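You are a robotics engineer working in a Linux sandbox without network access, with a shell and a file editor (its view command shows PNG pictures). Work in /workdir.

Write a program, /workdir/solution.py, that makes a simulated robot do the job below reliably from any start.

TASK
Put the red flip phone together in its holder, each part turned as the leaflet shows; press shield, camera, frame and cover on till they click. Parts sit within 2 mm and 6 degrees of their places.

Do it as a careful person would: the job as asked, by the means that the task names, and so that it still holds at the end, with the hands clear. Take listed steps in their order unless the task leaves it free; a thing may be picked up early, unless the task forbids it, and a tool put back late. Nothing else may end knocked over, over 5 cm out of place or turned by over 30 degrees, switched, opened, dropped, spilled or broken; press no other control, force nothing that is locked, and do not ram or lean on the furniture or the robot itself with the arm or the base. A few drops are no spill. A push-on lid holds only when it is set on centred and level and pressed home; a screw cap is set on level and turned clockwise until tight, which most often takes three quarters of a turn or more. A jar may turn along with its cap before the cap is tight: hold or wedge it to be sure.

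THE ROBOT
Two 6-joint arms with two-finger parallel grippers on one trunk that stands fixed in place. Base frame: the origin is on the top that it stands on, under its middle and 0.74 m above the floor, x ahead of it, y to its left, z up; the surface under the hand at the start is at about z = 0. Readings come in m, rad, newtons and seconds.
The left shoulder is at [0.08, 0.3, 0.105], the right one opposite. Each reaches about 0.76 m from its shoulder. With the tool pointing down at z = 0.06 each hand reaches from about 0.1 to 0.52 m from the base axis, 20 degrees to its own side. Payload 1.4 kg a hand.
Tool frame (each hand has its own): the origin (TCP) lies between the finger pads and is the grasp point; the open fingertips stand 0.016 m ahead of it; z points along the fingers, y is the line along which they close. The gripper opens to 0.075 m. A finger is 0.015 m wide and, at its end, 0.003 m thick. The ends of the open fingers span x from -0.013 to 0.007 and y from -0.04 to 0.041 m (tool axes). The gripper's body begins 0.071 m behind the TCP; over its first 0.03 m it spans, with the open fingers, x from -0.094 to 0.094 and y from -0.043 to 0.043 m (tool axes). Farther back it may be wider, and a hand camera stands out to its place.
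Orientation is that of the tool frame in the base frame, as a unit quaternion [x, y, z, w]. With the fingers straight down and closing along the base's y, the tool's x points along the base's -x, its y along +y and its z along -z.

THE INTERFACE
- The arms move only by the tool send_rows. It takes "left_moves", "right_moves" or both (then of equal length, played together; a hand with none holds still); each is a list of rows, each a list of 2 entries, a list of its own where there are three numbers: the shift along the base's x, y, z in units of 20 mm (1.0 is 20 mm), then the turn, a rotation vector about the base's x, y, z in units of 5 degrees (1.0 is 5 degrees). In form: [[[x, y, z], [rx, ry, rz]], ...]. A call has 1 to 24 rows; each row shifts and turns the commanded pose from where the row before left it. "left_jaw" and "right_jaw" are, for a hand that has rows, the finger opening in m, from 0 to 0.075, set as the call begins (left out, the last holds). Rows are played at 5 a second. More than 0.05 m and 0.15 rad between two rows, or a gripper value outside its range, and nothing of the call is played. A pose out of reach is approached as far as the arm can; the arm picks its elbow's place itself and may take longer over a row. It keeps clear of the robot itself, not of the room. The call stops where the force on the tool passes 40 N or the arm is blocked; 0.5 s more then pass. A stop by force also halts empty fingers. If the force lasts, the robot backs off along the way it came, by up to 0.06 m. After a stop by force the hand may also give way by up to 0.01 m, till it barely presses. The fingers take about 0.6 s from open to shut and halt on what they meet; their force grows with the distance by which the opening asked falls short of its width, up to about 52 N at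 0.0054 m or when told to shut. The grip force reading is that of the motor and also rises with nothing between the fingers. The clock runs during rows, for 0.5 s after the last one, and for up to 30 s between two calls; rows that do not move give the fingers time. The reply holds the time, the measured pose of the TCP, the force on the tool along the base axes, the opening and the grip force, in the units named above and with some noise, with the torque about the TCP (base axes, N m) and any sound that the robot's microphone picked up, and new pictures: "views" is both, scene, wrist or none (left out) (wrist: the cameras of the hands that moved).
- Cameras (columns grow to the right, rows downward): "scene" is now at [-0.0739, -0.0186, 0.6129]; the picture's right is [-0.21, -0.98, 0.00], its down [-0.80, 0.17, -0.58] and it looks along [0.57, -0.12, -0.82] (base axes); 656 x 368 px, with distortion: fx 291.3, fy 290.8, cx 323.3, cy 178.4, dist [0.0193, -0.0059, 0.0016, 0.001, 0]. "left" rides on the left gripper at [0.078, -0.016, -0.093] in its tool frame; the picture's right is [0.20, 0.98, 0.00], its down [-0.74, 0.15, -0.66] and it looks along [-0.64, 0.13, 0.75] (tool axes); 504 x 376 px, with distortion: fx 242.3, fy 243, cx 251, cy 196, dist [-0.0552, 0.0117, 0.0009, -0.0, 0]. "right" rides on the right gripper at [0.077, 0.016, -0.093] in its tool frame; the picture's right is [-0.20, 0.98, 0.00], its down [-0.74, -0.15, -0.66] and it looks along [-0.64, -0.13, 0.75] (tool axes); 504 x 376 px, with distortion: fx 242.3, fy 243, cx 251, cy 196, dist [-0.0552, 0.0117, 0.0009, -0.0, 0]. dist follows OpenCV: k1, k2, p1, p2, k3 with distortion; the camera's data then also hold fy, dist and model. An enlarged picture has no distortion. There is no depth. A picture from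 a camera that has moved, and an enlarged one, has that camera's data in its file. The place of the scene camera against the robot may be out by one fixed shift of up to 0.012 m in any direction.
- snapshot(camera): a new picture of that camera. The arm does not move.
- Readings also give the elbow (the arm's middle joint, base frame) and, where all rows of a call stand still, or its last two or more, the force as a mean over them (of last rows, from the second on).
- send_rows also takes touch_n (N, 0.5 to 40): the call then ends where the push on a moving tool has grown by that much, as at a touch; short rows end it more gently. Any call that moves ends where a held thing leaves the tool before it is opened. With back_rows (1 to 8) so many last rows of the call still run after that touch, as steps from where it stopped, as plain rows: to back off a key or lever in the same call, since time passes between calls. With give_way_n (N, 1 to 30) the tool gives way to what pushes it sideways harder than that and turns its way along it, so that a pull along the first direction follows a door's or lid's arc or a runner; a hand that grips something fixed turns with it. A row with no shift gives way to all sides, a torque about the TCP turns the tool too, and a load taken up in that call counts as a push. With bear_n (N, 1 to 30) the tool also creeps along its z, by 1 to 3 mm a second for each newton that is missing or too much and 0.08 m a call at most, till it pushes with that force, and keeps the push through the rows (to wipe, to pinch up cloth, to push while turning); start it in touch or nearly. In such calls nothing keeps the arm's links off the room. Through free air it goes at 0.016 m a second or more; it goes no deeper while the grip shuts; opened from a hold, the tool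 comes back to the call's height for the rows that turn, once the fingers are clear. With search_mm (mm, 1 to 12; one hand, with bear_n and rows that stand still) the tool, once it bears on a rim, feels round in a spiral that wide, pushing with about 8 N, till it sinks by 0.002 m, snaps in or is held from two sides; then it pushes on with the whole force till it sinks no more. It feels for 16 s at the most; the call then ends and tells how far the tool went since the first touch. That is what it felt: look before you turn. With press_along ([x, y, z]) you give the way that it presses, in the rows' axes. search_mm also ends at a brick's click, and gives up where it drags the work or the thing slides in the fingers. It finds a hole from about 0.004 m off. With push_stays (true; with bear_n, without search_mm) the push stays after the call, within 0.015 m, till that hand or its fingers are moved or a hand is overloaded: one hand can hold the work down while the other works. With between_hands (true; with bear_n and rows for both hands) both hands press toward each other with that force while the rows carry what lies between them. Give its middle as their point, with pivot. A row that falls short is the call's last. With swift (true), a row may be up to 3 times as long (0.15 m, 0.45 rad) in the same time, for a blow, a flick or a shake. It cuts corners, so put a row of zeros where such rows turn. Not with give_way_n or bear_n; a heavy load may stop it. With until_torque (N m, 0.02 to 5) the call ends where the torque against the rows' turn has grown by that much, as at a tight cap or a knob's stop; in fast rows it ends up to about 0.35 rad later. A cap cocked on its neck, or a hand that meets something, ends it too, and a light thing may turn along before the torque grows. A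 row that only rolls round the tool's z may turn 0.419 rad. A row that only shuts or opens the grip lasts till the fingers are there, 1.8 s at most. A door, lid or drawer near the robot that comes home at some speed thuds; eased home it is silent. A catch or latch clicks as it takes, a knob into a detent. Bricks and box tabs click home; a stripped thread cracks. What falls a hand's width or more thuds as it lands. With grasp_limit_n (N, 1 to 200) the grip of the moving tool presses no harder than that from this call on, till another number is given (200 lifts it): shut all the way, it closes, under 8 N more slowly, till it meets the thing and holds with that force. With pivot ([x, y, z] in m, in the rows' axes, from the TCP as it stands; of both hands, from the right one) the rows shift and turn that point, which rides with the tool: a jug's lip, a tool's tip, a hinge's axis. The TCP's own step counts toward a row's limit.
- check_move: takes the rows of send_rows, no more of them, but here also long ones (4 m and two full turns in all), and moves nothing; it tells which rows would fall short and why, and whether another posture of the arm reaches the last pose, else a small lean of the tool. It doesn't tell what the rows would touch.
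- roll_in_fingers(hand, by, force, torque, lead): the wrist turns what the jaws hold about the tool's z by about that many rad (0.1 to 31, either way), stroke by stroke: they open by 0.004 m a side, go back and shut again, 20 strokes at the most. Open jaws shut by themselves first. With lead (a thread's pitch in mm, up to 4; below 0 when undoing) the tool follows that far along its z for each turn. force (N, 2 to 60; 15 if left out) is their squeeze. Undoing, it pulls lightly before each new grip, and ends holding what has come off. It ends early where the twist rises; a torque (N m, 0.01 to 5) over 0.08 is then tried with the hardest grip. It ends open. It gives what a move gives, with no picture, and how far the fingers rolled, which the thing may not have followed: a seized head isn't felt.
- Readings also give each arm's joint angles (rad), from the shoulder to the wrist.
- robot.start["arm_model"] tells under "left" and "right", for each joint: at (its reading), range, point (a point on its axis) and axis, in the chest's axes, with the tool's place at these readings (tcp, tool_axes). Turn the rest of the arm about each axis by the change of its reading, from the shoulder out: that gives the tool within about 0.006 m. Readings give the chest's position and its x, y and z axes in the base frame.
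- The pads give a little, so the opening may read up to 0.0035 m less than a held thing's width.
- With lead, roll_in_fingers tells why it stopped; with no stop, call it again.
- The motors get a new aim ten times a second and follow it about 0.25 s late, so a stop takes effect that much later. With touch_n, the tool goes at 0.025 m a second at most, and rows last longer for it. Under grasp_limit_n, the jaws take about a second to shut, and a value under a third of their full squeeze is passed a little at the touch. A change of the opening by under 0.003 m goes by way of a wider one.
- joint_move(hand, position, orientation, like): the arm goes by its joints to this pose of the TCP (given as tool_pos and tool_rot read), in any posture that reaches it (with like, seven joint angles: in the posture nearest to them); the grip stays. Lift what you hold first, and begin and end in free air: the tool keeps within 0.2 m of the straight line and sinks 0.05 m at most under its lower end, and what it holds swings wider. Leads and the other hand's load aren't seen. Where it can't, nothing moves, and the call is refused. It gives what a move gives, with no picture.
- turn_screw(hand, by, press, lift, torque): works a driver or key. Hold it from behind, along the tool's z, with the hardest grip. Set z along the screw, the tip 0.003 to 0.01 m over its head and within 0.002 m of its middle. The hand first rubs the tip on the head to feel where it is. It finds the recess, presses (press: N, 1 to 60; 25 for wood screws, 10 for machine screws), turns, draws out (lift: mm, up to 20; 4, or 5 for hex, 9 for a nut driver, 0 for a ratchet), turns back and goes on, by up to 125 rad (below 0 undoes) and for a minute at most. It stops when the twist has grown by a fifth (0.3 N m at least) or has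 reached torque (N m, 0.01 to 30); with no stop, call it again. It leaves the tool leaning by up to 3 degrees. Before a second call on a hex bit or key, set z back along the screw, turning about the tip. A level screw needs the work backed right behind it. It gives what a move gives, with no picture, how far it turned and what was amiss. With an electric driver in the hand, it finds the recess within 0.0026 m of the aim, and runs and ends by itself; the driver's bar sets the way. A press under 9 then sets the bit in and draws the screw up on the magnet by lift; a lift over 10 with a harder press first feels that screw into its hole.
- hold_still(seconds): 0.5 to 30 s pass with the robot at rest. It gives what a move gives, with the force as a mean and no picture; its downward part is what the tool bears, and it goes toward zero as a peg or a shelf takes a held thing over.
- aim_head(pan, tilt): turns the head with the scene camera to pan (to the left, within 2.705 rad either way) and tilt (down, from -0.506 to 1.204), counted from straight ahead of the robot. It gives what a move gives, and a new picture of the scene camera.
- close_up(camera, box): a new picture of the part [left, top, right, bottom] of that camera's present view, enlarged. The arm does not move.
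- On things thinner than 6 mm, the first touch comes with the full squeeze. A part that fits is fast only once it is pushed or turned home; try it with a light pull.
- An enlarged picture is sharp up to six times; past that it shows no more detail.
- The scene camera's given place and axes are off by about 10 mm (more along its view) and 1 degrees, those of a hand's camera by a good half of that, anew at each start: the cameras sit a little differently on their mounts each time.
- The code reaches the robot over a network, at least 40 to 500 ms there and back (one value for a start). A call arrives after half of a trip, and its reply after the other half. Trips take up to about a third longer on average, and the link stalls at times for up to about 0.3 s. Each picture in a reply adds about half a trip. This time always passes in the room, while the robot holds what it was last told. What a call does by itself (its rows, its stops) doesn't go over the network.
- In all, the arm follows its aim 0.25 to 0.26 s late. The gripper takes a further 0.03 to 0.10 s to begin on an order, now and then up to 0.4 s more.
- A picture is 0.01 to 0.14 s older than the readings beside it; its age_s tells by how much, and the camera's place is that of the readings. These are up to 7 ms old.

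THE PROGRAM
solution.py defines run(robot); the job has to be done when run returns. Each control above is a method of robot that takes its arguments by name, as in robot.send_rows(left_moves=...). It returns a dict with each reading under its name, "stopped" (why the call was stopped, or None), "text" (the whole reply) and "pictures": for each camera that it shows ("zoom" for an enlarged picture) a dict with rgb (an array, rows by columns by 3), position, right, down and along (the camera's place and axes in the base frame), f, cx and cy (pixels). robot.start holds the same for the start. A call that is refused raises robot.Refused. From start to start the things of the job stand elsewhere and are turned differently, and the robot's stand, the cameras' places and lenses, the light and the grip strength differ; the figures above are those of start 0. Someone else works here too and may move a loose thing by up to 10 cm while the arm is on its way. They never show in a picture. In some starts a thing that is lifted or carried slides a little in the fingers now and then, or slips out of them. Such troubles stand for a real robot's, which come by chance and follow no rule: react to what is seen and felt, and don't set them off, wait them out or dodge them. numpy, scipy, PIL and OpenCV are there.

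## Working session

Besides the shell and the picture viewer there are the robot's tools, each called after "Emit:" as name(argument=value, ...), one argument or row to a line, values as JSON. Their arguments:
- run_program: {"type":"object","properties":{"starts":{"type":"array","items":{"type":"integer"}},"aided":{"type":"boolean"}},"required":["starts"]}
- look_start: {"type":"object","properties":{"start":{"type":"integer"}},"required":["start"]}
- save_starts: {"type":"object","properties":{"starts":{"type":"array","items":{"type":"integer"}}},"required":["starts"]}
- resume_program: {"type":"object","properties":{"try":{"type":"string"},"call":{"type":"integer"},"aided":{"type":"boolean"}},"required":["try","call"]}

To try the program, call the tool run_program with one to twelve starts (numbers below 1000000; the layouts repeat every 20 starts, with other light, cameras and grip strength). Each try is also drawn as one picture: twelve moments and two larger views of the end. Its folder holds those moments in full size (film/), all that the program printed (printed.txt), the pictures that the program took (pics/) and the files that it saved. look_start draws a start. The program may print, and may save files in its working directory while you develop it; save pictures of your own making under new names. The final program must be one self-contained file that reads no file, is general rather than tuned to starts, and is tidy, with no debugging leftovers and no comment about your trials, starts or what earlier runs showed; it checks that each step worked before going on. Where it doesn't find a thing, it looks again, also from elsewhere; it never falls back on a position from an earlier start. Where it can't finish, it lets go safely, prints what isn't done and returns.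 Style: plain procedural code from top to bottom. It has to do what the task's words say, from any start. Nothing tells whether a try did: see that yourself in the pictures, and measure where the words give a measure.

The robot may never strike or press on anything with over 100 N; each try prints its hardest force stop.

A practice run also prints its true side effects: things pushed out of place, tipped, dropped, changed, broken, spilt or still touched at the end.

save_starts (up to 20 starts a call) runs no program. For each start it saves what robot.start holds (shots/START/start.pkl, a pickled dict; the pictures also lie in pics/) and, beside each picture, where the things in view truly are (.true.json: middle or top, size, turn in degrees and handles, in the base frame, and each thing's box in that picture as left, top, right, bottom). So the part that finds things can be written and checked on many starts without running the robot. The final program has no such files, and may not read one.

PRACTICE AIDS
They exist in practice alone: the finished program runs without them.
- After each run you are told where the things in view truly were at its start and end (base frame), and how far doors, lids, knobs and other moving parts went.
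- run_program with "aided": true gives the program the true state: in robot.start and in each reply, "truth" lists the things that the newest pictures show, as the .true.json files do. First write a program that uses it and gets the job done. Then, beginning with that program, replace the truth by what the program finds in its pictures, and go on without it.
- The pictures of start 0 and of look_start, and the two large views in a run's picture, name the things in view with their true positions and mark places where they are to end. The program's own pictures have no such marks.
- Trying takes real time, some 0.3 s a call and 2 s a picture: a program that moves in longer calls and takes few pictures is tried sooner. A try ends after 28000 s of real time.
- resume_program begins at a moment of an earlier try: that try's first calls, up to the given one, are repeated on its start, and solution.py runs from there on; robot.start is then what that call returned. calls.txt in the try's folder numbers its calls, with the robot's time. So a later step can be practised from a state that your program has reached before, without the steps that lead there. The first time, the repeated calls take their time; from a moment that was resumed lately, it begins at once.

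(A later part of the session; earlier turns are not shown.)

```bash
cd /workdir && wc -l src/*.py && cat src/50_arm.py
```

```text
   67 src/10_geom.py
   87 src/20_shapes.py
  130 src/30_models.py
  175 src/40_vision.py
  168 src/50_arm.py
  127 src/60_look.py
  535 src/70_work.py
 1289 total
# ---------------------------------------------------------------- moving an arm
# Hand axes: origin between the fingertips' corners on the camera's side, x away from the camera,
# y along the jaws, z up the fingers.

TIPS = pose(2, 0, 16, pitch=180)
JOINTS = [0, 1, 3, 4, 5, 6]
STILL = np.zeros(6)
BRISK, GENTLE = 0.09, 0.05  # rad a row for the fastest joint
TOUCH = 6  # an upward force over this many N is more than the joints' friction


class Mishap(Exception):
    """A step has not worked and has to be begun anew."""


def make_arm(robot, name):
    model = robot.start["arm_model"][name]
    chest = np.array(robot.start["chest position"])
    tool = pose(*1000 * (chest + model["tcp"]))
    tool[:3, :3] = Rotation.from_matrix(np.transpose(model["tool_axes"])).as_matrix()
    axes = np.array(model["axis"])[JOINTS]
    arm = {"robot": robot, "name": name, "side": 1 if name == "left" else -1, "lens": robot.start["pictures"][name],
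           "points": 1000 * (chest + np.array(model["point"])[JOINTS]), "at": np.array(model["at"])[JOINTS],
           "axes": axes / np.linalg.norm(axes, axis=1, keepdims=True), "range": np.array(model["range"])[JOINTS],
           "home": tool @ TIPS, "skew": np.eye(3), "clicked": False}
    take_readings(arm, robot.start)
    arm["eye"] = inv(arm["hand"]) @ as_view(arm["lens"])["camera"]
    return arm


def take_readings(arm, reply):
    """The hand's pose is the one read, turned by the skew that the pictures have shown."""
    name = arm["name"]
    tool = pose(*1000 * np.array(reply[name + "_tool_pos"]))
    tool[:3, :3] = Rotation.from_quat(reply[name + "_tool_rot"]).as_matrix()
    arm["hand"] = turned(tool @ TIPS, arm["skew"])
    arm["opening"] = 1000 * reply[name + "_grip_width"]
    arm["push"] = reply[name + "_ft_force"][2]


def forward(arm, angles):
    """The hand's pose at these joint angles, and its slopes by them."""
    T, points, axes = np.eye(4), [], []
    for point, axis, angle in zip(arm["points"], arm["axes"], angles - arm["at"]):
        points.append(apply(T, point))
        axes.append(T[:3, :3] @ axis)
        joint = from_twist(np.r_[0, 0, 0, axis * angle])
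        joint[:3, 3] = point - apply(joint, point)
        T = T @ joint
    T = turned(T @ arm["home"], arm["skew"])
    return T, np.c_[np.cross(axes, T[:3, 3] - points), axes].T


def bearing(arm, T):
    x, y = T[:2, 3] - arm["points"][0, :2]
    return np.degrees(np.arctan2(y, x))


def joints_for(arm, goal):
    """Joint angles for a hand pose, and by how many degrees they keep clear of their limits."""
    swing = bearing(arm, goal)
    angles = np.radians([-arm["side"] * swing, 25, 80, 70, 90, -arm["side"] * wrap(swing - yaw_of(goal))])
    for _ in range(30):
        T, slopes = forward(arm, angles)
        change = np.linalg.lstsq(slopes, step_between(T, goal), rcond=None)[0]
        angles = angles + change / max(1.0, np.abs(change).max() / 0.4)
        if np.abs(change).max() < 1e-4:
            return angles, np.degrees(np.minimum(angles - arm["range"][:, 0], arm["range"][:, 1] - angles).min())
    return angles, -90.0


def within_reach(arm, goal):
    """The pose with the fingers leaned outward just enough for the wrist."""
    across = pose(yaw=bearing(arm, goal))[:3, 1]
    for lean in range(0, 46, 3):
        leaned = turned(goal, Rotation.from_rotvec(-np.radians(lean) * across).as_matrix())
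        if joints_for(arm, leaned)[1] > 3:
            return leaned
    raise Mishap("a place is out of reach")


def send(arm, steps, opening=None, **options):
    """Plays steps of the fingertips (shift and rotation vector, base axes), one a row."""
    rows, hand = [], arm["hand"]
    for step in steps:
        after = shifted(turned(hand, Rotation.from_rotvec(step[3:]).as_matrix()), step[:3])
        row = step_between(*[turned(T, arm["skew"].T) @ inv(TIPS) for T in (hand, after)])
        rows.append([(row[:3] / 20).round(6).tolist(), (np.degrees(row[3:]) / 5).round(6).tolist()])
        hand = after
    if opening is not None:
        options[arm["name"] + "_jaw"] = float(np.clip(opening, 0, 75)) / 1000
    for first in range(0, len(rows), 24):
        reply = arm["robot"].send_rows(**{arm["name"] + "_moves": rows[first:first + 24]}, **options)
        take_readings(arm, reply)
        arm["clicked"] |= "snap" in reply["text"] or "click" in reply["text"]
        if reply["stopped"] or "out of reach" in reply["text"]:
            raise Mishap(reply["stopped"] or "the arm fell short")


def straight(step, pace=20):
    """A step cut into rows of at most so many mm."""
    count = int(max(np.linalg.norm(step[:3]) / pace, np.linalg.norm(step[3:]) / 0.1)) + 1
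    return [np.asarray(step, float) / count] * count


def upward(height):
    return np.array([0, 0, height, 0, 0, 0], float)


def travel(arm, goal, pace=BRISK, **options):
    """Swings the hand to a pose in free air, turning the wrist the way its range allows."""
    goal = within_reach(arm, goal)
    for _ in range(3):
        start, end = joints_for(arm, arm["hand"])[0], joints_for(arm, goal)[0]
        path = [forward(arm, angles)[0] for angles in np.linspace(start, end, int(np.abs(end - start).max() / pace) + 2)]
        for T, height in zip(path, np.linspace(arm["hand"][2, 3], goal[2, 3], len(path))):
            T[2, 3] = height
        send(arm, [row for A, B in zip(path, path[1:]) for row in straight(step_between(A, B), 45)] + [STILL], **options)
        left = step_between(arm["hand"], goal)
        if np.linalg.norm(left[:3]) < 12 and np.linalg.norm(left[3:]) < 0.1:
            return
    raise Mishap("the arm did not get to its goal")


def settle(arm, step):
    """Makes a step by way of a point 14 mm over its end, so that every joint's slack lies the same way."""
    rock = np.r_[0, 0, 0, apply(pose(yaw=bearing(arm, arm["hand"])), [0.035, 0, -0.03])]
    lift = np.clip(step[2] + 14, 0, 11)
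    send(arm, [upward(lift), *straight(step + upward(14 - lift) + rock), STILL, -rock, STILL,
               *map(upward, (-6, -3.5, -1.5, -1, -1, -1))])


def correct(arm, error):
    """Makes good an error; a small one only in part, as some of it is chance. In touch it pushes no harder."""
    size = np.abs(np.r_[error[:3], 2 * np.degrees(error[3:])])
    step = error * np.interp(size, [2, 6], [0.45, 1])
    if arm["push"] > TOUCH:
        step[2] = max(step[2], (arm["push"] - TOUCH) / 3)
    settle(arm, step)


def rise(arm, height):
    """Lifts the fingertips to a height, gently at first, and leans them if the wrist needs it."""
    way = height - arm["hand"][2, 3]
    if way > 3:
        rest = step_between(arm["hand"], within_reach(arm, shifted(arm["hand"], (0, 0, way + 3)))) - upward(min(way, 10))
        send(arm, straight(upward(min(way, 10)), 4) + straight(rest, 12) + [STILL])


def bear_down(arm, force, depth):
    """Goes down, by so many mm at most, till the hand pushes with this force or something clicks.

    Gives how far it went.
    """
    gone, clicked = 0.0, arm["clicked"]
    while gone < depth and arm["push"] < force and arm["clicked"] == clicked:
        way = np.clip((force - arm["push"]) / 4, 1.2, 4)
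        send(arm, straight(upward(-way), 1.5))
        gone += way
    return gone


def ease_off(arm):
    for _ in range(8):
        if arm["push"] > TOUCH:
            send(arm, straight(upward(1 + (arm["push"] - TOUCH) / 2), 1.5))
```

```bash
cd /workdir && cat src/60_look.py
```

```text
# ---------------------------------------------------------------- looking


def close_up(robot, camera, lens, directions):
    """An enlarged view that takes in these directions (x/z and y/z in the camera's axes)."""
    square = np.minimum(np.sum(directions ** 2, 1, keepdims=True), 2)
    uv = lens["f"] * directions * (1 + lens["dist"][0] * square + lens["dist"][1] * square ** 2)
    size = np.array(lens["rgb"].shape[1::-1])
    low = np.clip(uv.min(0) + [lens["cx"], lens["cy"]], 0, size - 40)
    high = np.clip(uv.max(0) + [lens["cx"], lens["cy"]], low + 40, size)
    return as_view(robot.close_up(camera=camera, box=[int(v) for v in (*low, *high)])["pictures"]["zoom"])


def photograph(arm, points, margin):
    """A hand camera's view of these points and of a margin round them."""
    camera = arm["hand"] @ arm["eye"]
    points = apply(inv(camera), points)
    points = np.vstack([points + [x, y, 0] for x in (-margin, margin) for y in (-margin, margin)])
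    view = close_up(arm["robot"], arm["name"], arm["lens"], points[:, :2] / np.maximum(points[:, 2:], 1))
    return dict(view, camera=camera)


def look(arm, thing, guess, margin):
    """A hand camera's view of a thing, with the fingers masked."""
    view = photograph(arm, apply(guess, thing["corners"]), margin)
    for side in (1, -1):
        for sections in zip(FINGER, FINGER[1:]):
            hull = [[x, side * (arm["opening"] / 2 + y), z]
                    for z, x0, x1, thickness in sections for x in (x0, x1) for y in (0.5, thickness)]
            hide(view, apply(inv(arm["eye"]), hull), 0.3)
    return view


def level(arm, T):
    """Takes a thing just seen as level, which corrects the hand's skew. Gives the thing's new pose."""
    righting = Rotation.from_rotvec(np.cross(T[:3, 2], [0, 0, 1])).as_matrix()
    relative = inv(arm["hand"]) @ T
    arm["skew"], arm["hand"] = righting @ arm["skew"], turned(arm["hand"], righting)
    return arm["hand"] @ relative


def along_sight(arm, T, point, normal):
    """A pose slid along the hand camera's line of sight into a plane. A small thing's size hardly tells its distance."""
    ray = T[:3, 3] - (arm["hand"] @ arm["eye"])[:3, 3]
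    return shifted(T, ray * ((point - T[:3, 3]) @ normal) / (ray @ normal))


def parking(arm, x=270, y=360, yaw=0):
    return pose(x, arm["side"] * y, 115, arm["side"] * yaw)


def find_fingertips(arm):
    """Measures where the camera truly sits against the open fingertips."""
    nominal = pose(-0.8, 0, 1.7, pitch=-35) @ pose(yaw=180)
    edges = mirrored(moved(fingertip_shape(), pose(y=37.5)), 1)
    for x, yaw in ((250, -80), (220, -50), (300, -100), (300, 0), (220, 40), (350, -60)):
        travel(arm, parking(arm, x, 300, yaw), opening=75)
        views, tips = [], []
        for side in (1, -1):
            tip = make_thing((0, 0, 0), [moved(edges[side * edges[:, 1] > 0], pose(y=-37.5 * side))])
            guess = arm["hand"] @ nominal @ pose(y=37.5 * side)
            views.append(photograph(arm, [guess[:3, 3]], 16))
            tips.append(search(views[-1], tip, guess, 14, [0], 0.25)[0][1][:3, 3])
        eye = views[0]["camera"][:3, 3]
        guess = arm["hand"] @ nominal
        shift = eye + (np.mean(tips, 0) - eye) * 75 / np.linalg.norm(tips[0] - tips[1]) - guess[:3, 3]
        T, share, _ = fit(views, make_thing((0, 0, 0), [edges]), shifted(guess, shift), spread(3, 3, 0.05, 1), 1)
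        if share > 0.7 and np.linalg.norm(shift) < 25:
            arm["eye"] = nominal @ inv(T) @ views[0]["camera"]
            return
    raise Mishap(f"the {arm['name']} camera does not find its fingertips")


def survey(robot):
    """One sharp view of the whole work place, stitched from enlarged pictures of the scene camera."""
    lens = robot.aim_head(pan=0.0, tilt=1.0)["pictures"]["scene"]
    whole = dict(as_view(lens), image=np.zeros((720, 1900, 3), np.float32), hidden=np.zeros((720, 1900), np.uint8),
                 f=1100.0, centre=np.array([950.0, 290.0]))
    for left in (0, 633, 1266):
        for top in (0, 358):
            corners = np.array([[left + u, top + v] for u in (-3, 637) for v in (-3, 365)])
            tile = close_up(robot, "scene", lens, (corners - whole["centre"]) / whole["f"])
            scale = whole["f"] / tile["f"]
            warp = np.c_[scale * np.eye(2), whole["centre"] - scale * tile["centre"]]
            cv2.warpAffine(tile["image"], warp, (1900, 720), whole["image"], cv2.INTER_LINEAR, cv2.BORDER_TRANSPARENT)
    return whole


def spot(view, thing, height):
    """The likeliest (score, pose) pairs for a thing in the survey, the best first."""
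    longest = max(thing["size"])
    cell = np.clip(longest / 45, 0.9, 3)
    turns = np.arange(0, 360, np.clip(round(300 / longest), 2, 10))
    found = [hit for y in (-375, -225, -75, 75, 225, 375)
             for hit in search(view, thing, pose(300, y, height), (240, 78), turns, cell)]
    closer = [turn + half for turn in (-3, -1.5, 0, 1.5, 3) for half in (0, 180)]
    return sorted((search(view, thing, T, 6, closer, max(cell / 2, 0.7))[0] for _, T in found), key=lambda hit: -hit[0])


def laden(rest, parts, origin=np.eye(4)):
    """A rest with parts at their poses on it as one thing, with its axes at a pose on the rest."""
    thing = piled(SHAPES[rest], [(SHAPES[name], T) for name, T in parts.items()])
    return dict(thing, edges=moved(thing["edges"], inv(origin)), boxes=thing["boxes"] - np.tile(origin[:3, 3], 2))


def without(view, thing, T):
    """The view with a thing at pose T masked."""
    view = dict(view, hidden=view["hidden"].copy())
    hide(view, apply(inv(view["camera"]) @ T, thing["corners"]), 0.6)
    return view


def sight(view, thing, guess, turns):
    """Fits a thing whose pose is only roughly known."""
    cell = np.clip(max(thing["size"]) / 60, 0.6, 1.8)
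    hits = [search(view, thing, shifted(guess, (0, 0, z)), 45, turns, cell)[0] for z in (-21, -14, -7, 0, 7, 14)]
    return max((fit([view], thing, T, spread(10, 10, 4, 5), 3.5 * cell) for _, T in hits), key=lambda result: result[1])


def track(views, thing, guess, deviation, turns=(-2, 0, 2)):
    """Fits a thing whose pose is known to a few mm."""
    cell = np.clip(max(thing["size"]) / 80, 0.4, 1.2)
    found = search(views[-1], thing, guess, 10, turns, cell)[0][1]
    results = [fit(views, thing, T, deviation, reach * cell) for T, reach in ((guess, 2), (found, 2), (found, 5))]
    return results[np.argmax([result[1] for result in results] + np.array([0.04, 0, 0]))]
```

```bash
cd /workdir && sed -n 1,330p src/70_work.py
```

```text
# ---------------------------------------------------------------- the parts, in the leaflet's order
# base, seat: what a part sits on, and where. grip: x and z of the fingertips on it. squeeze: in N.
# Heights over the seat: rim, where the fingertips have to stop; lip, where the part lands if it is off.
# press: x of the place where it is pressed, for a part that clicks.

PARTS = {
    "housing": dict(base="holder", seat=pose(0, 0, 10), grip=(-3, 3), squeeze=25, rim=0, lip=2),
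    "key mat": dict(base="housing", seat=pose(-14, 0, 7.5), grip=(-4, 0.8), squeeze=10, rim=8.2, lip=4),
    "board": dict(base="housing", seat=pose(0, 0, 11.5), grip=(-4, -1.3), squeeze=10, rim=1.5, lip=1.5),
    "shield": dict(base="board", seat=pose(22, 6, 1), grip=(-4.5, 0.8), squeeze=12, rim=0, lip=1.4, press=-1),
    "camera": dict(base="board", seat=pose(40, -13, 1), grip=(-4, 2.1), squeeze=12, rim=2, lip=2, press=-1),
    "sim": dict(base="board", seat=pose(-31, 0, 1), grip=(-4, -1.3), squeeze=6, rim=2.1, lip=2.1),
    "frame": dict(base="housing", seat=pose(0, 0, 11.5), grip=(0, 2.5), squeeze=25, rim=0, lip=1.5, press=10),
    "ringer": dict(base="frame", seat=pose(35.1, 9.6, 4.6), grip=(-3.5, 1.8), squeeze=12, rim=4.1, lip=4.1),
    "battery": dict(base="frame", seat=pose(-20.6, 0, 2.4), grip=(-4, 2.8), squeeze=15, rim=6.3, lip=6.3),
    "cover": dict(base="frame", seat=pose(0, 0, 6.7), grip=(-4, 0.6), squeeze=15, rim=0, lip=2.3, press=0),
}
CARRY = 56  # height of the fingertips between places
STANCES = (270, 360), (200, 250), (120, 520)  # where the hands wait while the scene camera looks


def seat_of(job, name):
    """A part's place in the holder's axes."""
    return job["seated"][PARTS[name]["base"]] @ PARTS[name]["seat"]


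def at_height(T, height):
    return shifted(T, (0, 0, height - T[2, 3]))


def flat(T):
    return pose(*T[:3, 3], yaw_of(T))


def is_large(thing):
    """Whether one picture of the thing tells how far off it is and how it is tilted."""
    return max(thing["size"]) > 40


def yaw_play(name):
    """By how many degrees a fit may turn a part: the round ringer keeps whatever turn it has."""
    return 0.01 if name == "ringer" else 6


def turns_for(name, limit):
    return [0] if name == "ringer" else range(-limit, limit + 1, 3)


def gap(name, off):
    """By how much the worst corner of a part is off to a side, with the part's pose in the axes of its seat."""
    corners = SHAPES[name]["corners"][::2] * (name != "ringer")
    return np.abs(apply(off, corners) - corners)[:, :2].max()


# ---------------------------------------------------------------- choosing an arm


def grasp_of(name, lean, turn):
    """The hand's pose in a part's axes."""
    x, z = PARTS[name]["grip"]
    return pose(yaw=turn) @ pose(x, 0, z, 0, -lean)


def reaches(arm, hand):
    return arm["side"] * hand[1, 3] > -170 and all(joints_for(arm, at_height(hand, z))[1] > 9 for z in (5, 45))


def choose_grasp(arms, name, places, turn=0):
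    """The arm that holds a part most easily at all these poses, and its grasp; or None."""
    choices = []
    for arm in arms:
        for lean in range(4, 33, 2):
            grasp = grasp_of(name, lean, turn)
            if all(reaches(arm, flat(T) @ grasp) for T in places):
                choices.append((lean - arm["side"] * places[0][1, 3] / 15, arm, grasp))
                break
    return min(choices, key=lambda choice: choice[0])[1:] if choices else None


def plan_grasp(job, arms, name, T):
    """An arm and a grasp that take a part to its seat, else such as can at least move it; or None."""
    return (choose_grasp(arms, name, [T, job["holder"] @ seat_of(job, name)])
            or choose_grasp(arms, name, [T], 180) or choose_grasp(arms, name, [T]))


def park(arm, stance=STANCES[0]):
    if np.linalg.norm(step_between(arm["hand"], parking(arm, *stance))[:3]) > 20:
        rise(arm, CARRY)
        travel(arm, parking(arm, *stance))


def call_arm(job, arm):
    job["arm"] = arm
    for other in job["arms"]:
        if other is not arm:
            park(other)
    rise(arm, CARRY)


# ---------------------------------------------------------------- fetching a part


def waiting(job, rest):
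    """The parts that belong on a rest and are not yet in the phone, with their poses on it."""
    return {name: pose(0, y, REST_HEIGHT) for name, y in RESTS[rest].items() if name not in job["seated"]}


def look_around(job, stance):
    """Surveys the work place, and notes where the rests hold their parts."""
    for arm in job["arms"]:
        park(arm, stance)
    job["survey"] = survey(job["robot"])
    for rest in RESTS:
        if waiting(job, rest):
            score, T = spot(job["survey"], laden(rest, waiting(job, rest)), 0)[0]
            note("rest", score, T)
            if score > 0.5:
                job["places"].update({name: T @ place for name, place in waiting(job, rest).items()})


def find_holder(job):
    """Finds the holder in a survey, and then with each hand's camera."""
    thing = SHAPES["holder"]
    yellow_block = dict(thing, edges=thing["edges"][thing["edges"][:, 6] == YELLOW[0]])
    for stance in STANCES:
        look_around(job, stance)
        score, T = spot(job["survey"], thing, 0)[0]
        note("holder", score, T)
        if score < 0.5:
            continue
        job["holder"] = search(job["survey"], yellow_block, T, 3, [0, 180], 0.8)[0][1]
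        for arm in job["arms"]:
            call_arm(job, arm)
            travel(arm, job["holder"] @ pose(10, 0, CARRY + 10))
            T, share, _ = sight(look(arm, thing, job["holder"], 45), thing, job["holder"], range(-8, 9, 2))
            note("holder " + arm["name"], share, T)
            if share > 0.5:
                arm["holder"] = level(arm, T)
        if all("holder" in arm for arm in job["arms"]):
            return
    raise Mishap("the holder is nowhere to be seen")


def leads(job, name):
    """Poses at which a part may lie: where it was last known to be, then where new surveys show its like."""
    last = job["places"].get(name)
    if last is not None:
        yield last
    for stance in STANCES:
        look_around(job, stance)
        hits = spot(job["survey"], SHAPES[name], 6)
        for score, T in hits[:2]:
            note("lead", score, T)
            if score > max(0.5, hits[0][0] - 0.1):
                yield T if last is None else same_way(name, T, last)


def same_way(name, T, before):
    """Of the poses in which a symmetric part looks alike, the one that is turned least from before."""
    period = {"shield": 180, "camera": 90, "ringer": 1}.get(name, 360)
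    return T @ pose(yaw=period * round(wrap(yaw_of(before) - yaw_of(T)) / period))


def on_its_rest(job, view, name, guess):
    """A part's pose, and the laden rest in the part's axes, if the view shows it lying there; else None."""
    for rest in RESTS:
        parts = waiting(job, rest)
        if name in parts:
            place = sight(view, laden(rest, parts, parts[name]), guess, range(-6, 7, 2))[0]
            under = place @ inv(parts[name])
            outline_share = fit([view], SHAPES[rest], under, spread(0.1, 0.1, 0.1, 0.1), 0.7)[1]
            T, share, _ = track([view], SHAPES[name], place, spread(3, 0.003, 0.003, yaw_play(name)), turns_for(name, 12))
            note("on rest", share, inv(place) @ T, outline_share)
            if outline_share > 0.4 and share > 0.55:
                parts[name] = inv(under) @ T
                return T, laden(rest, parts, parts[name])
    return None


def recognise(job, arm, name, guess):
    """Looks for a part under the hand. Gives its pose and the thing to steer by, or None."""
    thing = SHAPES[name]
    view = look(arm, thing, guess, 45)
    found = on_its_rest(job, view, name, guess)
    if found:
        return level(arm, found[0]), found[1]
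    T, share, _ = sight(view, thing, guess, turns_for(name, 18 if is_large(thing) else 48))
    note("alone", share, T)
    if share > 0.4:
        T, share, _ = track([look(arm, thing, T, 9)], thing, T, spread(5, 5, 10, yaw_play(name)), turns_for(name, 3))
        note("closer", share, T)
    return (T, thing) if share > 0.55 else None


def fetch(job, name):
    """Finds a part and picks it up. After a miss it takes hold elsewhere, with another opening."""
    length, width, _ = SHAPES[name]["size"]
    aside = (0, -0.2, 0.2)[job["misses"] % 3] * length * is_large(SHAPES[name])
    opening = width + (18, 10)[job["misses"] % 2]
    for guess in leads(job, name):
        plan = plan_grasp(job, job["arms"], name, guess)
        if plan:
            arm, grasp = plan
            call_arm(job, arm)
            travel(arm, at_height(flat(guess) @ grasp, CARRY), opening=75)
            seen = recognise(job, arm, name, guess)
            if seen:
                job["places"][name] = seen[0]
                better = choose_grasp([arm], name, [seen[0], job["holder"] @ seat_of(job, name)])
                if better and abs(yaw_of(grasp)) < 90:
                    grasp = better[1]
                note("grasp " + arm["name"], 0, grasp)
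                job["misses"] += 1
                send(arm, [STILL], opening)
                pick_up(job, arm, name, seen[1], pose(aside) @ grasp)
                job["misses"] -= 1
                return
    raise Mishap(f"the {name} is not to be found within reach")


def see_lying(arm, name, T, ground):
    """Measures a part anew that lies under the hand, together with its ground."""
    thing, alone = SHAPES[name], ground is SHAPES[name]
    view = look(arm, thing, T, 12 if alone or is_large(thing) else 30)
    T, share, _ = track([view], ground, T, spread(5, 5, 1, min(2, yaw_play(name)) if alone else 2))
    if share < 0.45:
        raise Mishap(f"the {name} is no longer where it was")
    return T if alone else level(arm, T)


def steer(job, arm, name, ground, goal, tolerance, bias):
    """Brings the hand to a pose in a lying part's axes, or as far down toward it as it gets."""
    for tries in range(14):
        T = job["places"][name]
        error = step_between(arm["hand"], T @ goal)
        note("pick", goal[2, 3], error, arm=arm)
        own = np.r_[error[:3] @ T[:3, :3], np.degrees(error[3:]) @ T[:3, :3]]
        if arm["push"] > TOUCH and tries > 1:
            own[2] = max(own[2], 0)
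        if (np.abs(own) < np.multiply(tolerance, 1 + tries / 12)).all():
            return
        correct(arm, error)
        job["places"][name] = shifted(see_lying(arm, name, shifted(T, -bias), ground), bias)
    raise Mishap(f"the fingers do not get round the {name}")


def pick_up(job, arm, name, ground, grasp):
    """Steers the open fingers down round a part, shuts them and lifts it.

    Beside a small part that lies alone they first feel for the ground. They sink by about 1 mm as they shut.
    """
    _, width, height = SHAPES[name]["size"]
    bias = np.zeros(3)
    steer(job, arm, name, ground, pose(z=height + 7) @ grasp, [3, 2.5, 4, 2, 2, 3], bias)
    if not is_large(ground):
        steer(job, arm, name, ground, at_height(grasp, 2), [2.5, 2, 1.5, 2, 2, 3], bias)
        gone = bear_down(arm, TOUCH, 9)
        T = see_lying(arm, name, job["places"][name], ground)
        if arm["push"] >= TOUCH:
            bias = (along_sight(arm, T, arm["hand"][:3, 3], T[:3, 2]) - T)[:3, 3]
            bias *= np.linalg.norm(bias) < 5
        note("bias", gone, np.r_[bias, 0, 0, 0], arm=arm)
        settle(arm, upward(gone))
        job["places"][name] = shifted(see_lying(arm, name, T, ground), bias)
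    steer(job, arm, name, ground, pose(z=0.9) @ grasp, [1.5, 1.2, 0.5, 0.7, 1, 1.5], bias)
    before = arm["hand"]
    send(arm, [STILL] * 5, width - 5, grasp_limit_n=PARTS[name]["squeeze"])
    held = inv(arm["hand"]) @ job["places"][name]
    note("shut", arm["opening"], inv(held), step_between(before, arm["hand"])[2], arm=arm)
    if not holds(arm, name):
        raise Mishap(f"the fingers have not shut on the {name}")
    job["held"], arm["clicked"] = shifted(held, (0, -held[1, 3], 0)), False
    rise(arm, CARRY)
    see_held(job, arm, name)


def holds(arm, name):
    return -3.5 < arm["opening"] - SHAPES[name]["size"][1] < 1.5


def see_held(job, arm, name):
    """Measures how the part sits in the hand."""
    thing, guess = SHAPES[name], arm["hand"] @ job["held"]
    T, share, _ = track([look(arm, thing, guess, 7)], thing, guess, spread(1, 3, 6, yaw_play(name)), turns_for(name, 3))
    note("raw", share, inv(T) @ arm["hand"], arm["opening"])
    if share < 0.4 or not holds(arm, name):
        raise Mishap(f"the {name} is not in the hand as it was")
    if not is_large(thing):
        T = along_sight(arm, T, guess[:3, 3], guess[:3, 0])
        note("held", share, inv(T) @ arm["hand"])
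    job["held"] = inv(arm["hand"]) @ T


def free_places(job, name):
    """Places on the bare mat for a part, the best first: roomy, and near to where it came from."""
    view, origin = job["survey"], job["places"][name]
    grid = np.stack(np.broadcast_arrays(np.arange(60, 520, 4)[:, None], np.arange(-480, 480, 4), 0), -1)
    top = sample(cv2.GaussianBlur(view["image"], (0, 0), 2), pixels(view, apply(inv(view["camera"]), grid)))
    hue = top / top.sum(2, keepdims=True).clip(1)
    bare = np.linalg.norm(hue - np.median(hue, (0, 1)), axis=2) < 0.06
    shown = search(view, SHAPES[name], at_height(origin, 0), 30, [-4, 0, 4], 1.5)[0][1]
    bare |= (np.abs(apply(inv(shown), grid)[..., :2]) < np.array(SHAPES[name]["size"][:2]) / 2 + 14).all(2)
    room = 4 * cv2.distanceTransform(cv2.medianBlur(np.pad(bare, 3).astype(np.uint8), 5), cv2.DIST_L2, 5)[3:-3, 3:-3]
    merit = np.minimum(room, 85) - 0.05 * np.linalg.norm(grid - shown[:3, 3], axis=2)
    for centre, radius in [(arm["points"][0], 195) for arm in job["arms"]] + [(place, 50) for place in job["shunned"]]:
        merit[np.linalg.norm((grid - centre)[..., :2], axis=2) < radius] = -np.inf
    best = np.argsort(-merit[::4, ::4].ravel())[:150]
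    return grid[::4, ::4].reshape(-1, 3)[best] + origin[:3, 3] - shown[:3, 3]


def put_down(job, arm, name):
    """Lays the held part on the mat, turned so that it can be taken from there to its seat."""
    for place in free_places(job, name):
        for yaw in sorted(range(-150, 151, 15), key=abs):
            T = pose(*place, yaw)
            if reaches(arm, T @ inv(job["held"])) and all(
                    choose_grasp(job["arms"], name, [T @ pose(yaw=play)]) for play in (-12, 12)):
                note("put down", 0, T)
                job["shunned"].append(place)
                travel(arm, at_height(T @ inv(job["held"]), CARRY), pace=GENTLE)
                settle(arm, step_between(arm["hand"], at_height(T, 10) @ inv(job["held"])))
                bear_down(arm, TOUCH + 2, 28)
                let_go(job, arm, name)
                job["shunned"].pop()
                return
    raise Mishap(f"there is no room to put the {name} down")


def let_go(job, arm, name):
    ease_off(arm)
```

```bash
cd /workdir && sed -n 329,540p src/70_work.py; cat dev/e9.py dev/rec.py
```

```text
def let_go(job, arm, name):
    ease_off(arm)
    job["places"][name], job["held"] = flat(arm["hand"] @ job["held"]), None
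    send(arm, [STILL] * 3, SHAPES[name]["size"][1] + 6)
    rise(arm, CARRY)


# ---------------------------------------------------------------- fitting a part


def assembly(job, name, off):
    """The holder with the parts seated so far. A part that lies loose in it, off its seat, only hides what is under it."""
    parts = [(SHAPES[other], T) for other, T in job["seated"].items() if other != "holder"]
    if off is not None:
        size = np.add(SHAPES[name]["size"], [2, 2, 1])
        parts.append((make_thing(size, [np.zeros((0, 11))], [box(0, 0, *size)]), seat_of(job, name) @ off))
    return dict(piled(SHAPES["holder"], parts), play=[0.3] + [0.08] * (len(job["seated"]) - 1))


def see_phone(job, arm, name, off=None):
    """Measures the holder against the hand and the seated parts against the holder. Gives the pose of a part's seat.

    That part is in the hand, or lies at a pose off its seat.
    """
    thing, results = assembly(job, name, off), []
    for margin in (10, 30):
        view = look(arm, SHAPES["holder"], arm["holder"], margin)
        if off is None:
            view = without(view, SHAPES[name], arm["hand"] @ job["held"])
        results.append(sight(view, thing, arm["holder"], range(-8, 9, 2)) if results else
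                       track([view], thing, arm["holder"], spread(5, 5, 1, 2)))
        if results[-1][1] > 0.55:
            break
    T, share, slides = max(results, key=lambda result: result[1])
    if share < 0.4:
        raise Mishap("the holder is not in sight")
    slides = [pose(x, y, 0, np.degrees(turn)) for x, y, turn in slides]
    arm["holder"] = level(arm, T) @ slides[0]
    for other, slide in zip(job["seated"], slides):
        job["seated"][other] = inv(slides[0]) @ slide @ job["seated"][other]
    return arm["holder"] @ seat_of(job, name)


def set_in(job, arm, name):
    """Carries the held part over its seat, lowers it again and again till it has landed true, and lets go."""
    part = PARTS[name]
    travel(arm, at_height(arm["holder"] @ seat_of(job, name) @ inv(job["held"]), CARRY), pace=GENTLE)
    landings = pushes = 0
    for tries in range(32):
        see_held(job, arm, name)
        seat = see_phone(job, arm, name)
        off = inv(seat) @ arm["hand"] @ job["held"]
        tips = apply(inv(job["held"]), [[x, y * arm["opening"] / 2, 0] for x in (0, 14) for y in (-1, 1)])
        lowest = max(part["rim"] - tips[:, 2].min(), 0)
        height, error = off[2, 3], gap(name, off)
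        note("set", lowest, off, error, arm=arm)
        sunk = height < part["lip"] - 1.1 and error < 1.2
        true = lowest - 2.3 < height < max(lowest, part["lip"]) + 0.8 and error < 0.3 + 0.025 * landings
        may_sink = lowest < part["lip"] - 1.2 and pushes < 3
        if arm["clicked"] or (sunk and "press" not in part) or ((true or sunk) and not may_sink):
            return let_go(job, arm, name)
        if may_sink and (sunk or height < part["lip"] + 1.5 and error < 0.55):
            gone = bear_down(arm, 15, 9) if "press" in part else bear_down(arm, TOUCH, 4)
            pushes += 1
            off = inv(see_phone(job, arm, name)) @ arm["hand"] @ job["held"]
            note("pushed", gone, off, gap(name, off), arm=arm)
            if arm["clicked"] or off[2, 3] < part["lip"] - 1.1 and gap(name, off) < 1.2 and "press" not in part:
                return let_go(job, arm, name)
            settle(arm, upward(gone))
            continue
        near = tries > 0 and error < 3 and tilt_of(off) < 1.5 + 0.2 * tries and height < 18
        landings += near
        correct(arm, step_between(arm["hand"], seat @ pose(z=lowest - 1.2 if near else 13) @ inv(job["held"])))
    raise Mishap(f"the {name} does not come to its seat")


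def inspect(job, arm, name):
    """Looks at a part in the phone from two sides. Gives its pose in the axes of its seat, or None."""
    thing, views = SHAPES[name], []
    for yaw in (-60, 0):
        travel(arm, at_height(arm["holder"] @ seat_of(job, name) @ pose(yaw=arm["side"] * yaw), CARRY), opening=75)
        seat = see_phone(job, arm, name, np.eye(4))
        view = look(arm, thing, seat, 12)
        rigid = dict(assembly(job, name, np.eye(4)), play=[])
        holder = fit([view], rigid, arm["holder"], spread(0.2, 0.2, 0.05, 0.05), 1)[0]
        views.append(dict(view, camera=inv(holder @ seat_of(job, name)) @ view["camera"]))
    off, share, _ = track(views, thing, np.eye(4), spread(5, 5, 8, yaw_play(name)), turns_for(name, 12))
    note("result", share, off, gap(name, off))
    return off if share > 0.45 else None


def touch_down(job, arm, name, off, x):
    """Brings the shut fingertips to just over a part in the phone, at this x on it."""
    point = apply(off, [x, 0, SHAPES[name]["size"][2]])
    seat = arm["holder"] @ seat_of(job, name)
    send(arm, [STILL] * 2, opening=1)
    height, tolerance = 9, 3 if is_large(SHAPES[name]) else 1.2
    for tries in range(10):
        goal = shifted(within_reach(arm, seat @ pose(*point + [0, 0, 25], 0, -15)), (0, 0, height - 25))
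        error = step_between(arm["hand"], goal)
        note("touch", height, error, arm=arm)
        aside = np.abs(error[:2]).max()
        if height < 9 and aside < tolerance + 0.1 * tries and error[2] > -2.5 or arm["clicked"]:
            return
        if height == 9 and aside < 3 and error[2] > -6:
            height, error = 1.5, error + upward(-7.5)
        correct(arm, error)
        seat = see_phone(job, arm, name, off)
    raise Mishap(f"the fingertips do not get onto the {name}")


def nudge(job, arm, name, off):
    """Slides a part that has caught on a rim toward its seat, with a light touch on its worse end."""
    ends = np.array([[-0.2, 0, 0], [0.2, 0, 0]]) * SHAPES[name]["size"][0] * is_large(SHAPES[name])
    ways = ends - apply(off, ends)
    worse = np.argmax(np.abs(ways[:, 1]))
    touch_down(job, arm, name, off, PARTS[name]["press"] if name == "frame" else ends[worse, 0])
    way = ways[worse, :2] + np.clip(12 * ways[worse, :2], -6, 6)
    note("nudge", 0, np.r_[way, 0, 0, 0, 0], arm=arm)
    before = arm["hand"]
    if not arm["clicked"]:
        send(arm, [STILL] * 4 + straight(np.r_[arm["holder"][:3, :2] @ way, 0, 0, 0], 1), bear_n=3, press_along=[0, 0, -1])
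    note("slid", 0, step_between(before, arm["hand"]), arm=arm)
    rise(arm, CARRY)


def press(job, arm, name, off):
    touch_down(job, arm, name, off, PARTS[name]["press"])
    if not arm["clicked"]:
        bear_down(arm, 30, 28)
    note("press", arm["clicked"], inv(arm["holder"] @ seat_of(job, name)) @ arm["hand"], arm=arm)
    rise(arm, CARRY + 10)


def bed_in(job, arm, name):
    """Gets a part that lies in the phone fully into its seat. Tells whether that could be done."""
    clicks, pressed = "press" in PARTS[name], False
    for tries in range(7):
        off = inspect(job, arm, name)
        if off is None and not (clicks and arm["clicked"]):
            break
        off = np.eye(4) if off is None else off
        job["places"][name] = arm["holder"] @ seat_of(job, name) @ off
        highest = apply(off, SHAPES[name]["corners"][::2])[:, 2].max()
        inside = gap(name, off) < 1.3 and highest < 0.9
        if arm["clicked"] if clicks else inside:
            job["seated"][name] = seat_of(job, name) @ at_height(flat(off), 0)
            return True
        if gap(name, off) > 7 or tries == 6:
            break
        pressed = clicks and not pressed and gap(name, off) < 1.6
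        (press if pressed else nudge)(job, arm, name, off)
    return False


# ---------------------------------------------------------------- the job


def advance(job, name):
    """Takes the next step with a part, going by where it is now."""
    arm, held = job["arm"], job["held"]
    seat = job["holder"] @ seat_of(job, name)
    if held is None:
        at_seat = name in job["places"] and np.linalg.norm((job["places"][name] - seat)[:2, 3]) < 45
        if not (at_seat and bed_in(job, arm, name)):
            fetch(job, name)
    elif abs(yaw_of(held)) < 90:
        set_in(job, arm, name)
    else:
        put_down(job, arm, name)


def recover(job, name):
    """After a mishap: notes whether the part is still held, and gets the hand clear."""
    arm = job["arm"]
    send(arm, [STILL] * 2)
    if job["held"] is not None and not holds(arm, name):
        job["places"][name], job["held"] = at_height(flat(arm["hand"] @ job["held"]), 10), None
    if job["held"] is None and arm["opening"] > 3:
        send(arm, [STILL] * 2, max(arm["opening"], SHAPES[name]["size"][1] + 6))
    rise(arm, CARRY)


def fit_part(job, name):
    job["misses"], upset = 0, False
    for arm in job["arms"]:
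        arm["clicked"] = False
    for _ in range(20):
        try:
            (recover if upset else advance)(job, name)
            upset = False
        except (Mishap, job["robot"].Refused) as trouble:
            print(f"{name}: {trouble}")
            upset = not upset
        if name in job["seated"]:
            return
    raise Mishap(f"the {name} could not be fitted")


def prepare(robot):
    arms = [make_arm(robot, name) for name in ("left", "right")]
    job = {"robot": robot, "arms": arms, "arm": arms[0], "held": None, "places": {}, "shunned": [],
           "seated": {"holder": np.eye(4)}}
    for arm in arms:
        find_fingertips(arm)
    find_holder(job)
    return job
def run(robot):
    robot=Rec(robot)
    try:
        job=prepare(robot) if STATES is None else undump(robot)
        for name in PARTS:
            if name in job['seated']: continue
            TAG[0]=name; fit_part(job,name); tr(robot,name); save()
            if name==LAST: break
        for arm in job['arms']: park(arm)
        print('all done')
    except Exception: print('FAILED',TAG[0]); traceback.print_exc(file=OUT)
    save()
# ======== development only
import pickle, time, traceback, builtins
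np.set_printoptions(precision=2,suppress=True,linewidth=200)
LOG=[]; TAG=['']; FITS=[]; NZ=[0]; OUT=open('out.txt','w',buffering=1); BASE=[0]
def print(*a):
    builtins.print(BASE[0]+len(LOG),'PRINT',*a,file=OUT); builtins.print(' '.join(map(str,a))[:90])
class Rec:
    def __init__(s,r): s.r=r; s.start=r.start; s.Refused=r.Refused; s.last=r.start; s.truth={t['name']:t for t in r.start.get('truth',[])}
    def __getattr__(s,name):
        def f(**k):
            r=getattr(s.r,name)(**k)
            if 'left_tool_pos' in r: s.last=r
            for t in r.get('truth',[]): s.truth[t['name']]=t
            d={a:b for a,b in r.items() if a!='pictures'}
            if 'zoom' in r.get('pictures',{}): r['pictures']['zoom']['n']=NZ[0]; NZ[0]+=1
            d['pictures']={c:{a:b for a,b in p.items() if a!='rgb'} for c,p in r.get('pictures',{}).items()}
            d['call']=name; d['args']=k; d['tag']=TAG[0]; LOG.append(d)
            ex=[l for l in r['text'].split('\n') if not l.startswith(('left_','right_','chest','head','clock','pictures')) and 'joints allow' not in l and 'of its own' not in l]
            if ex and name!='check_move': builtins.print(BASE[0]+len(LOG),'   !',name,ex,file=OUT)
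            return r
        return f
_as_view=as_view
def as_view(p): return dict(_as_view(p),n=p.get('n',-1))
_fit=fit; THINGS={}
def fit(views,thing,guess,deviation,reach=2.0):
    r=_fit(views,thing,guess,deviation,reach)
    key=(len(LOG),thing['size'])
    f=dict(call=BASE[0]+len(LOG),key=key,tag=TAG[0],views=[dict(n=v['n'],camera=v['camera'],hidden=cv2.imencode('.png',v['hidden'])[1]) for v in views],thing=dict(thing,edges=thing['edges'].astype(np.float32)),guess=guess,dev=deviation,reach=reach,T=r[0],share=r[1],info=r[2])
    if FITS and FITS[-1]['key']==key:
        if r[1]>FITS[-1]['share']: FITS[-1]=f
    else: FITS.append(f)
    return r
_survey=survey; NS=[0]
def survey(robot):
    v=_survey(robot); cv2.imwrite('survey%d.jpg'%NS[0],v['image'][:,:,::-1].astype(np.uint8),[1,96]); pickle.dump({k:x for k,x in v.items() if k not in('image','hidden')},open('survey%d.pkl'%NS[0],'wb')); NS[0]+=1; return v
def six(T):
    t=to_twist(T) if np.ndim(T)==2 else T
    return '[%.2f %.2f %.2f | %.2f %.2f %.2f]'%(*t[:3],*np.degrees(t[3:]))
def save(): pickle.dump(LOG,open('log.pkl','wb')); pickle.dump(FITS,open('fits.pkl','wb'))
def note(what,v,e,extra=None,arm=None):
    builtins.print(BASE[0]+len(LOG),what,'%.2f'%v,six(e),*(['%.2f'%extra] if extra is not None else []),*(['Fz%.0f s%.2f'%(arm["push"],FITS[-1]['share'] if FITS else 0)] if arm else []),file=OUT)
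LONG={'housing':'flip phone housing','key mat':'key mat','board':'circuit board','sim':'sim card','ringer':'ringer','battery':'flat battery','shield':'shield can','camera':'camera module','frame':'middle frame','cover':'battery cover'}
def tr(robot,name):
    t=robot.truth.get(LONG[name]); builtins.print(BASE[0]+len(LOG),'== done',name,'wall %d'%(time.time()-T0),'cpu %d'%time.process_time(),'sim',robot.last.get('clock'),*([t['centre'],t['yaw'],t['tilt'],t['foot_top_z']] if t else []),file=OUT)
T0=time.time()
def dump(job,name):
    j=dict(job,robot=None,arms=[dict(a,robot=None) for a in job['arms']],arm=job['arm']['name']); 
    j['survey']=dict(j['survey'],image=cv2.imencode('.jpg',j['survey']['image'].astype(np.uint8))[1],hidden=None)
    for a in j['arms']: a['lens']=dict(a['lens'],rgb=a['lens']['rgb'].shape)
    pickle.dump((j,name,BASE[0]+len(LOG)),open('state_%d.pkl'%(BASE[0]+len(LOG)),'wb'))
def undump(robot):
    import base64,zlib
    r=robot.r.hold_still(seconds=0.5); blob=zlib.decompress(base64.b64decode(STATES[min(STATES,key=lambda t:abs(t+1-r['clock']))]))
    j,name,BASE[0]=pickle.loads(blob); j['robot']=robot
    im=cv2.imdecode(j['survey']['image'],1); j['survey'].update(image=im.astype(np.float32),hidden=np.zeros(im.shape[:2],np.uint8))
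    for a in j['arms']:
        a['robot']=robot; take_readings(a,r); a['lens']['rgb']=np.zeros(a['lens']['rgb'],np.uint8)
    j['arm']=j['arms'][j['arm']=='right']; BASE[0]+=1
    return j
_advance=advance
def advance(job,name):
    dump(job,name); _advance(job,name)
STATES=None; LAST=None
```

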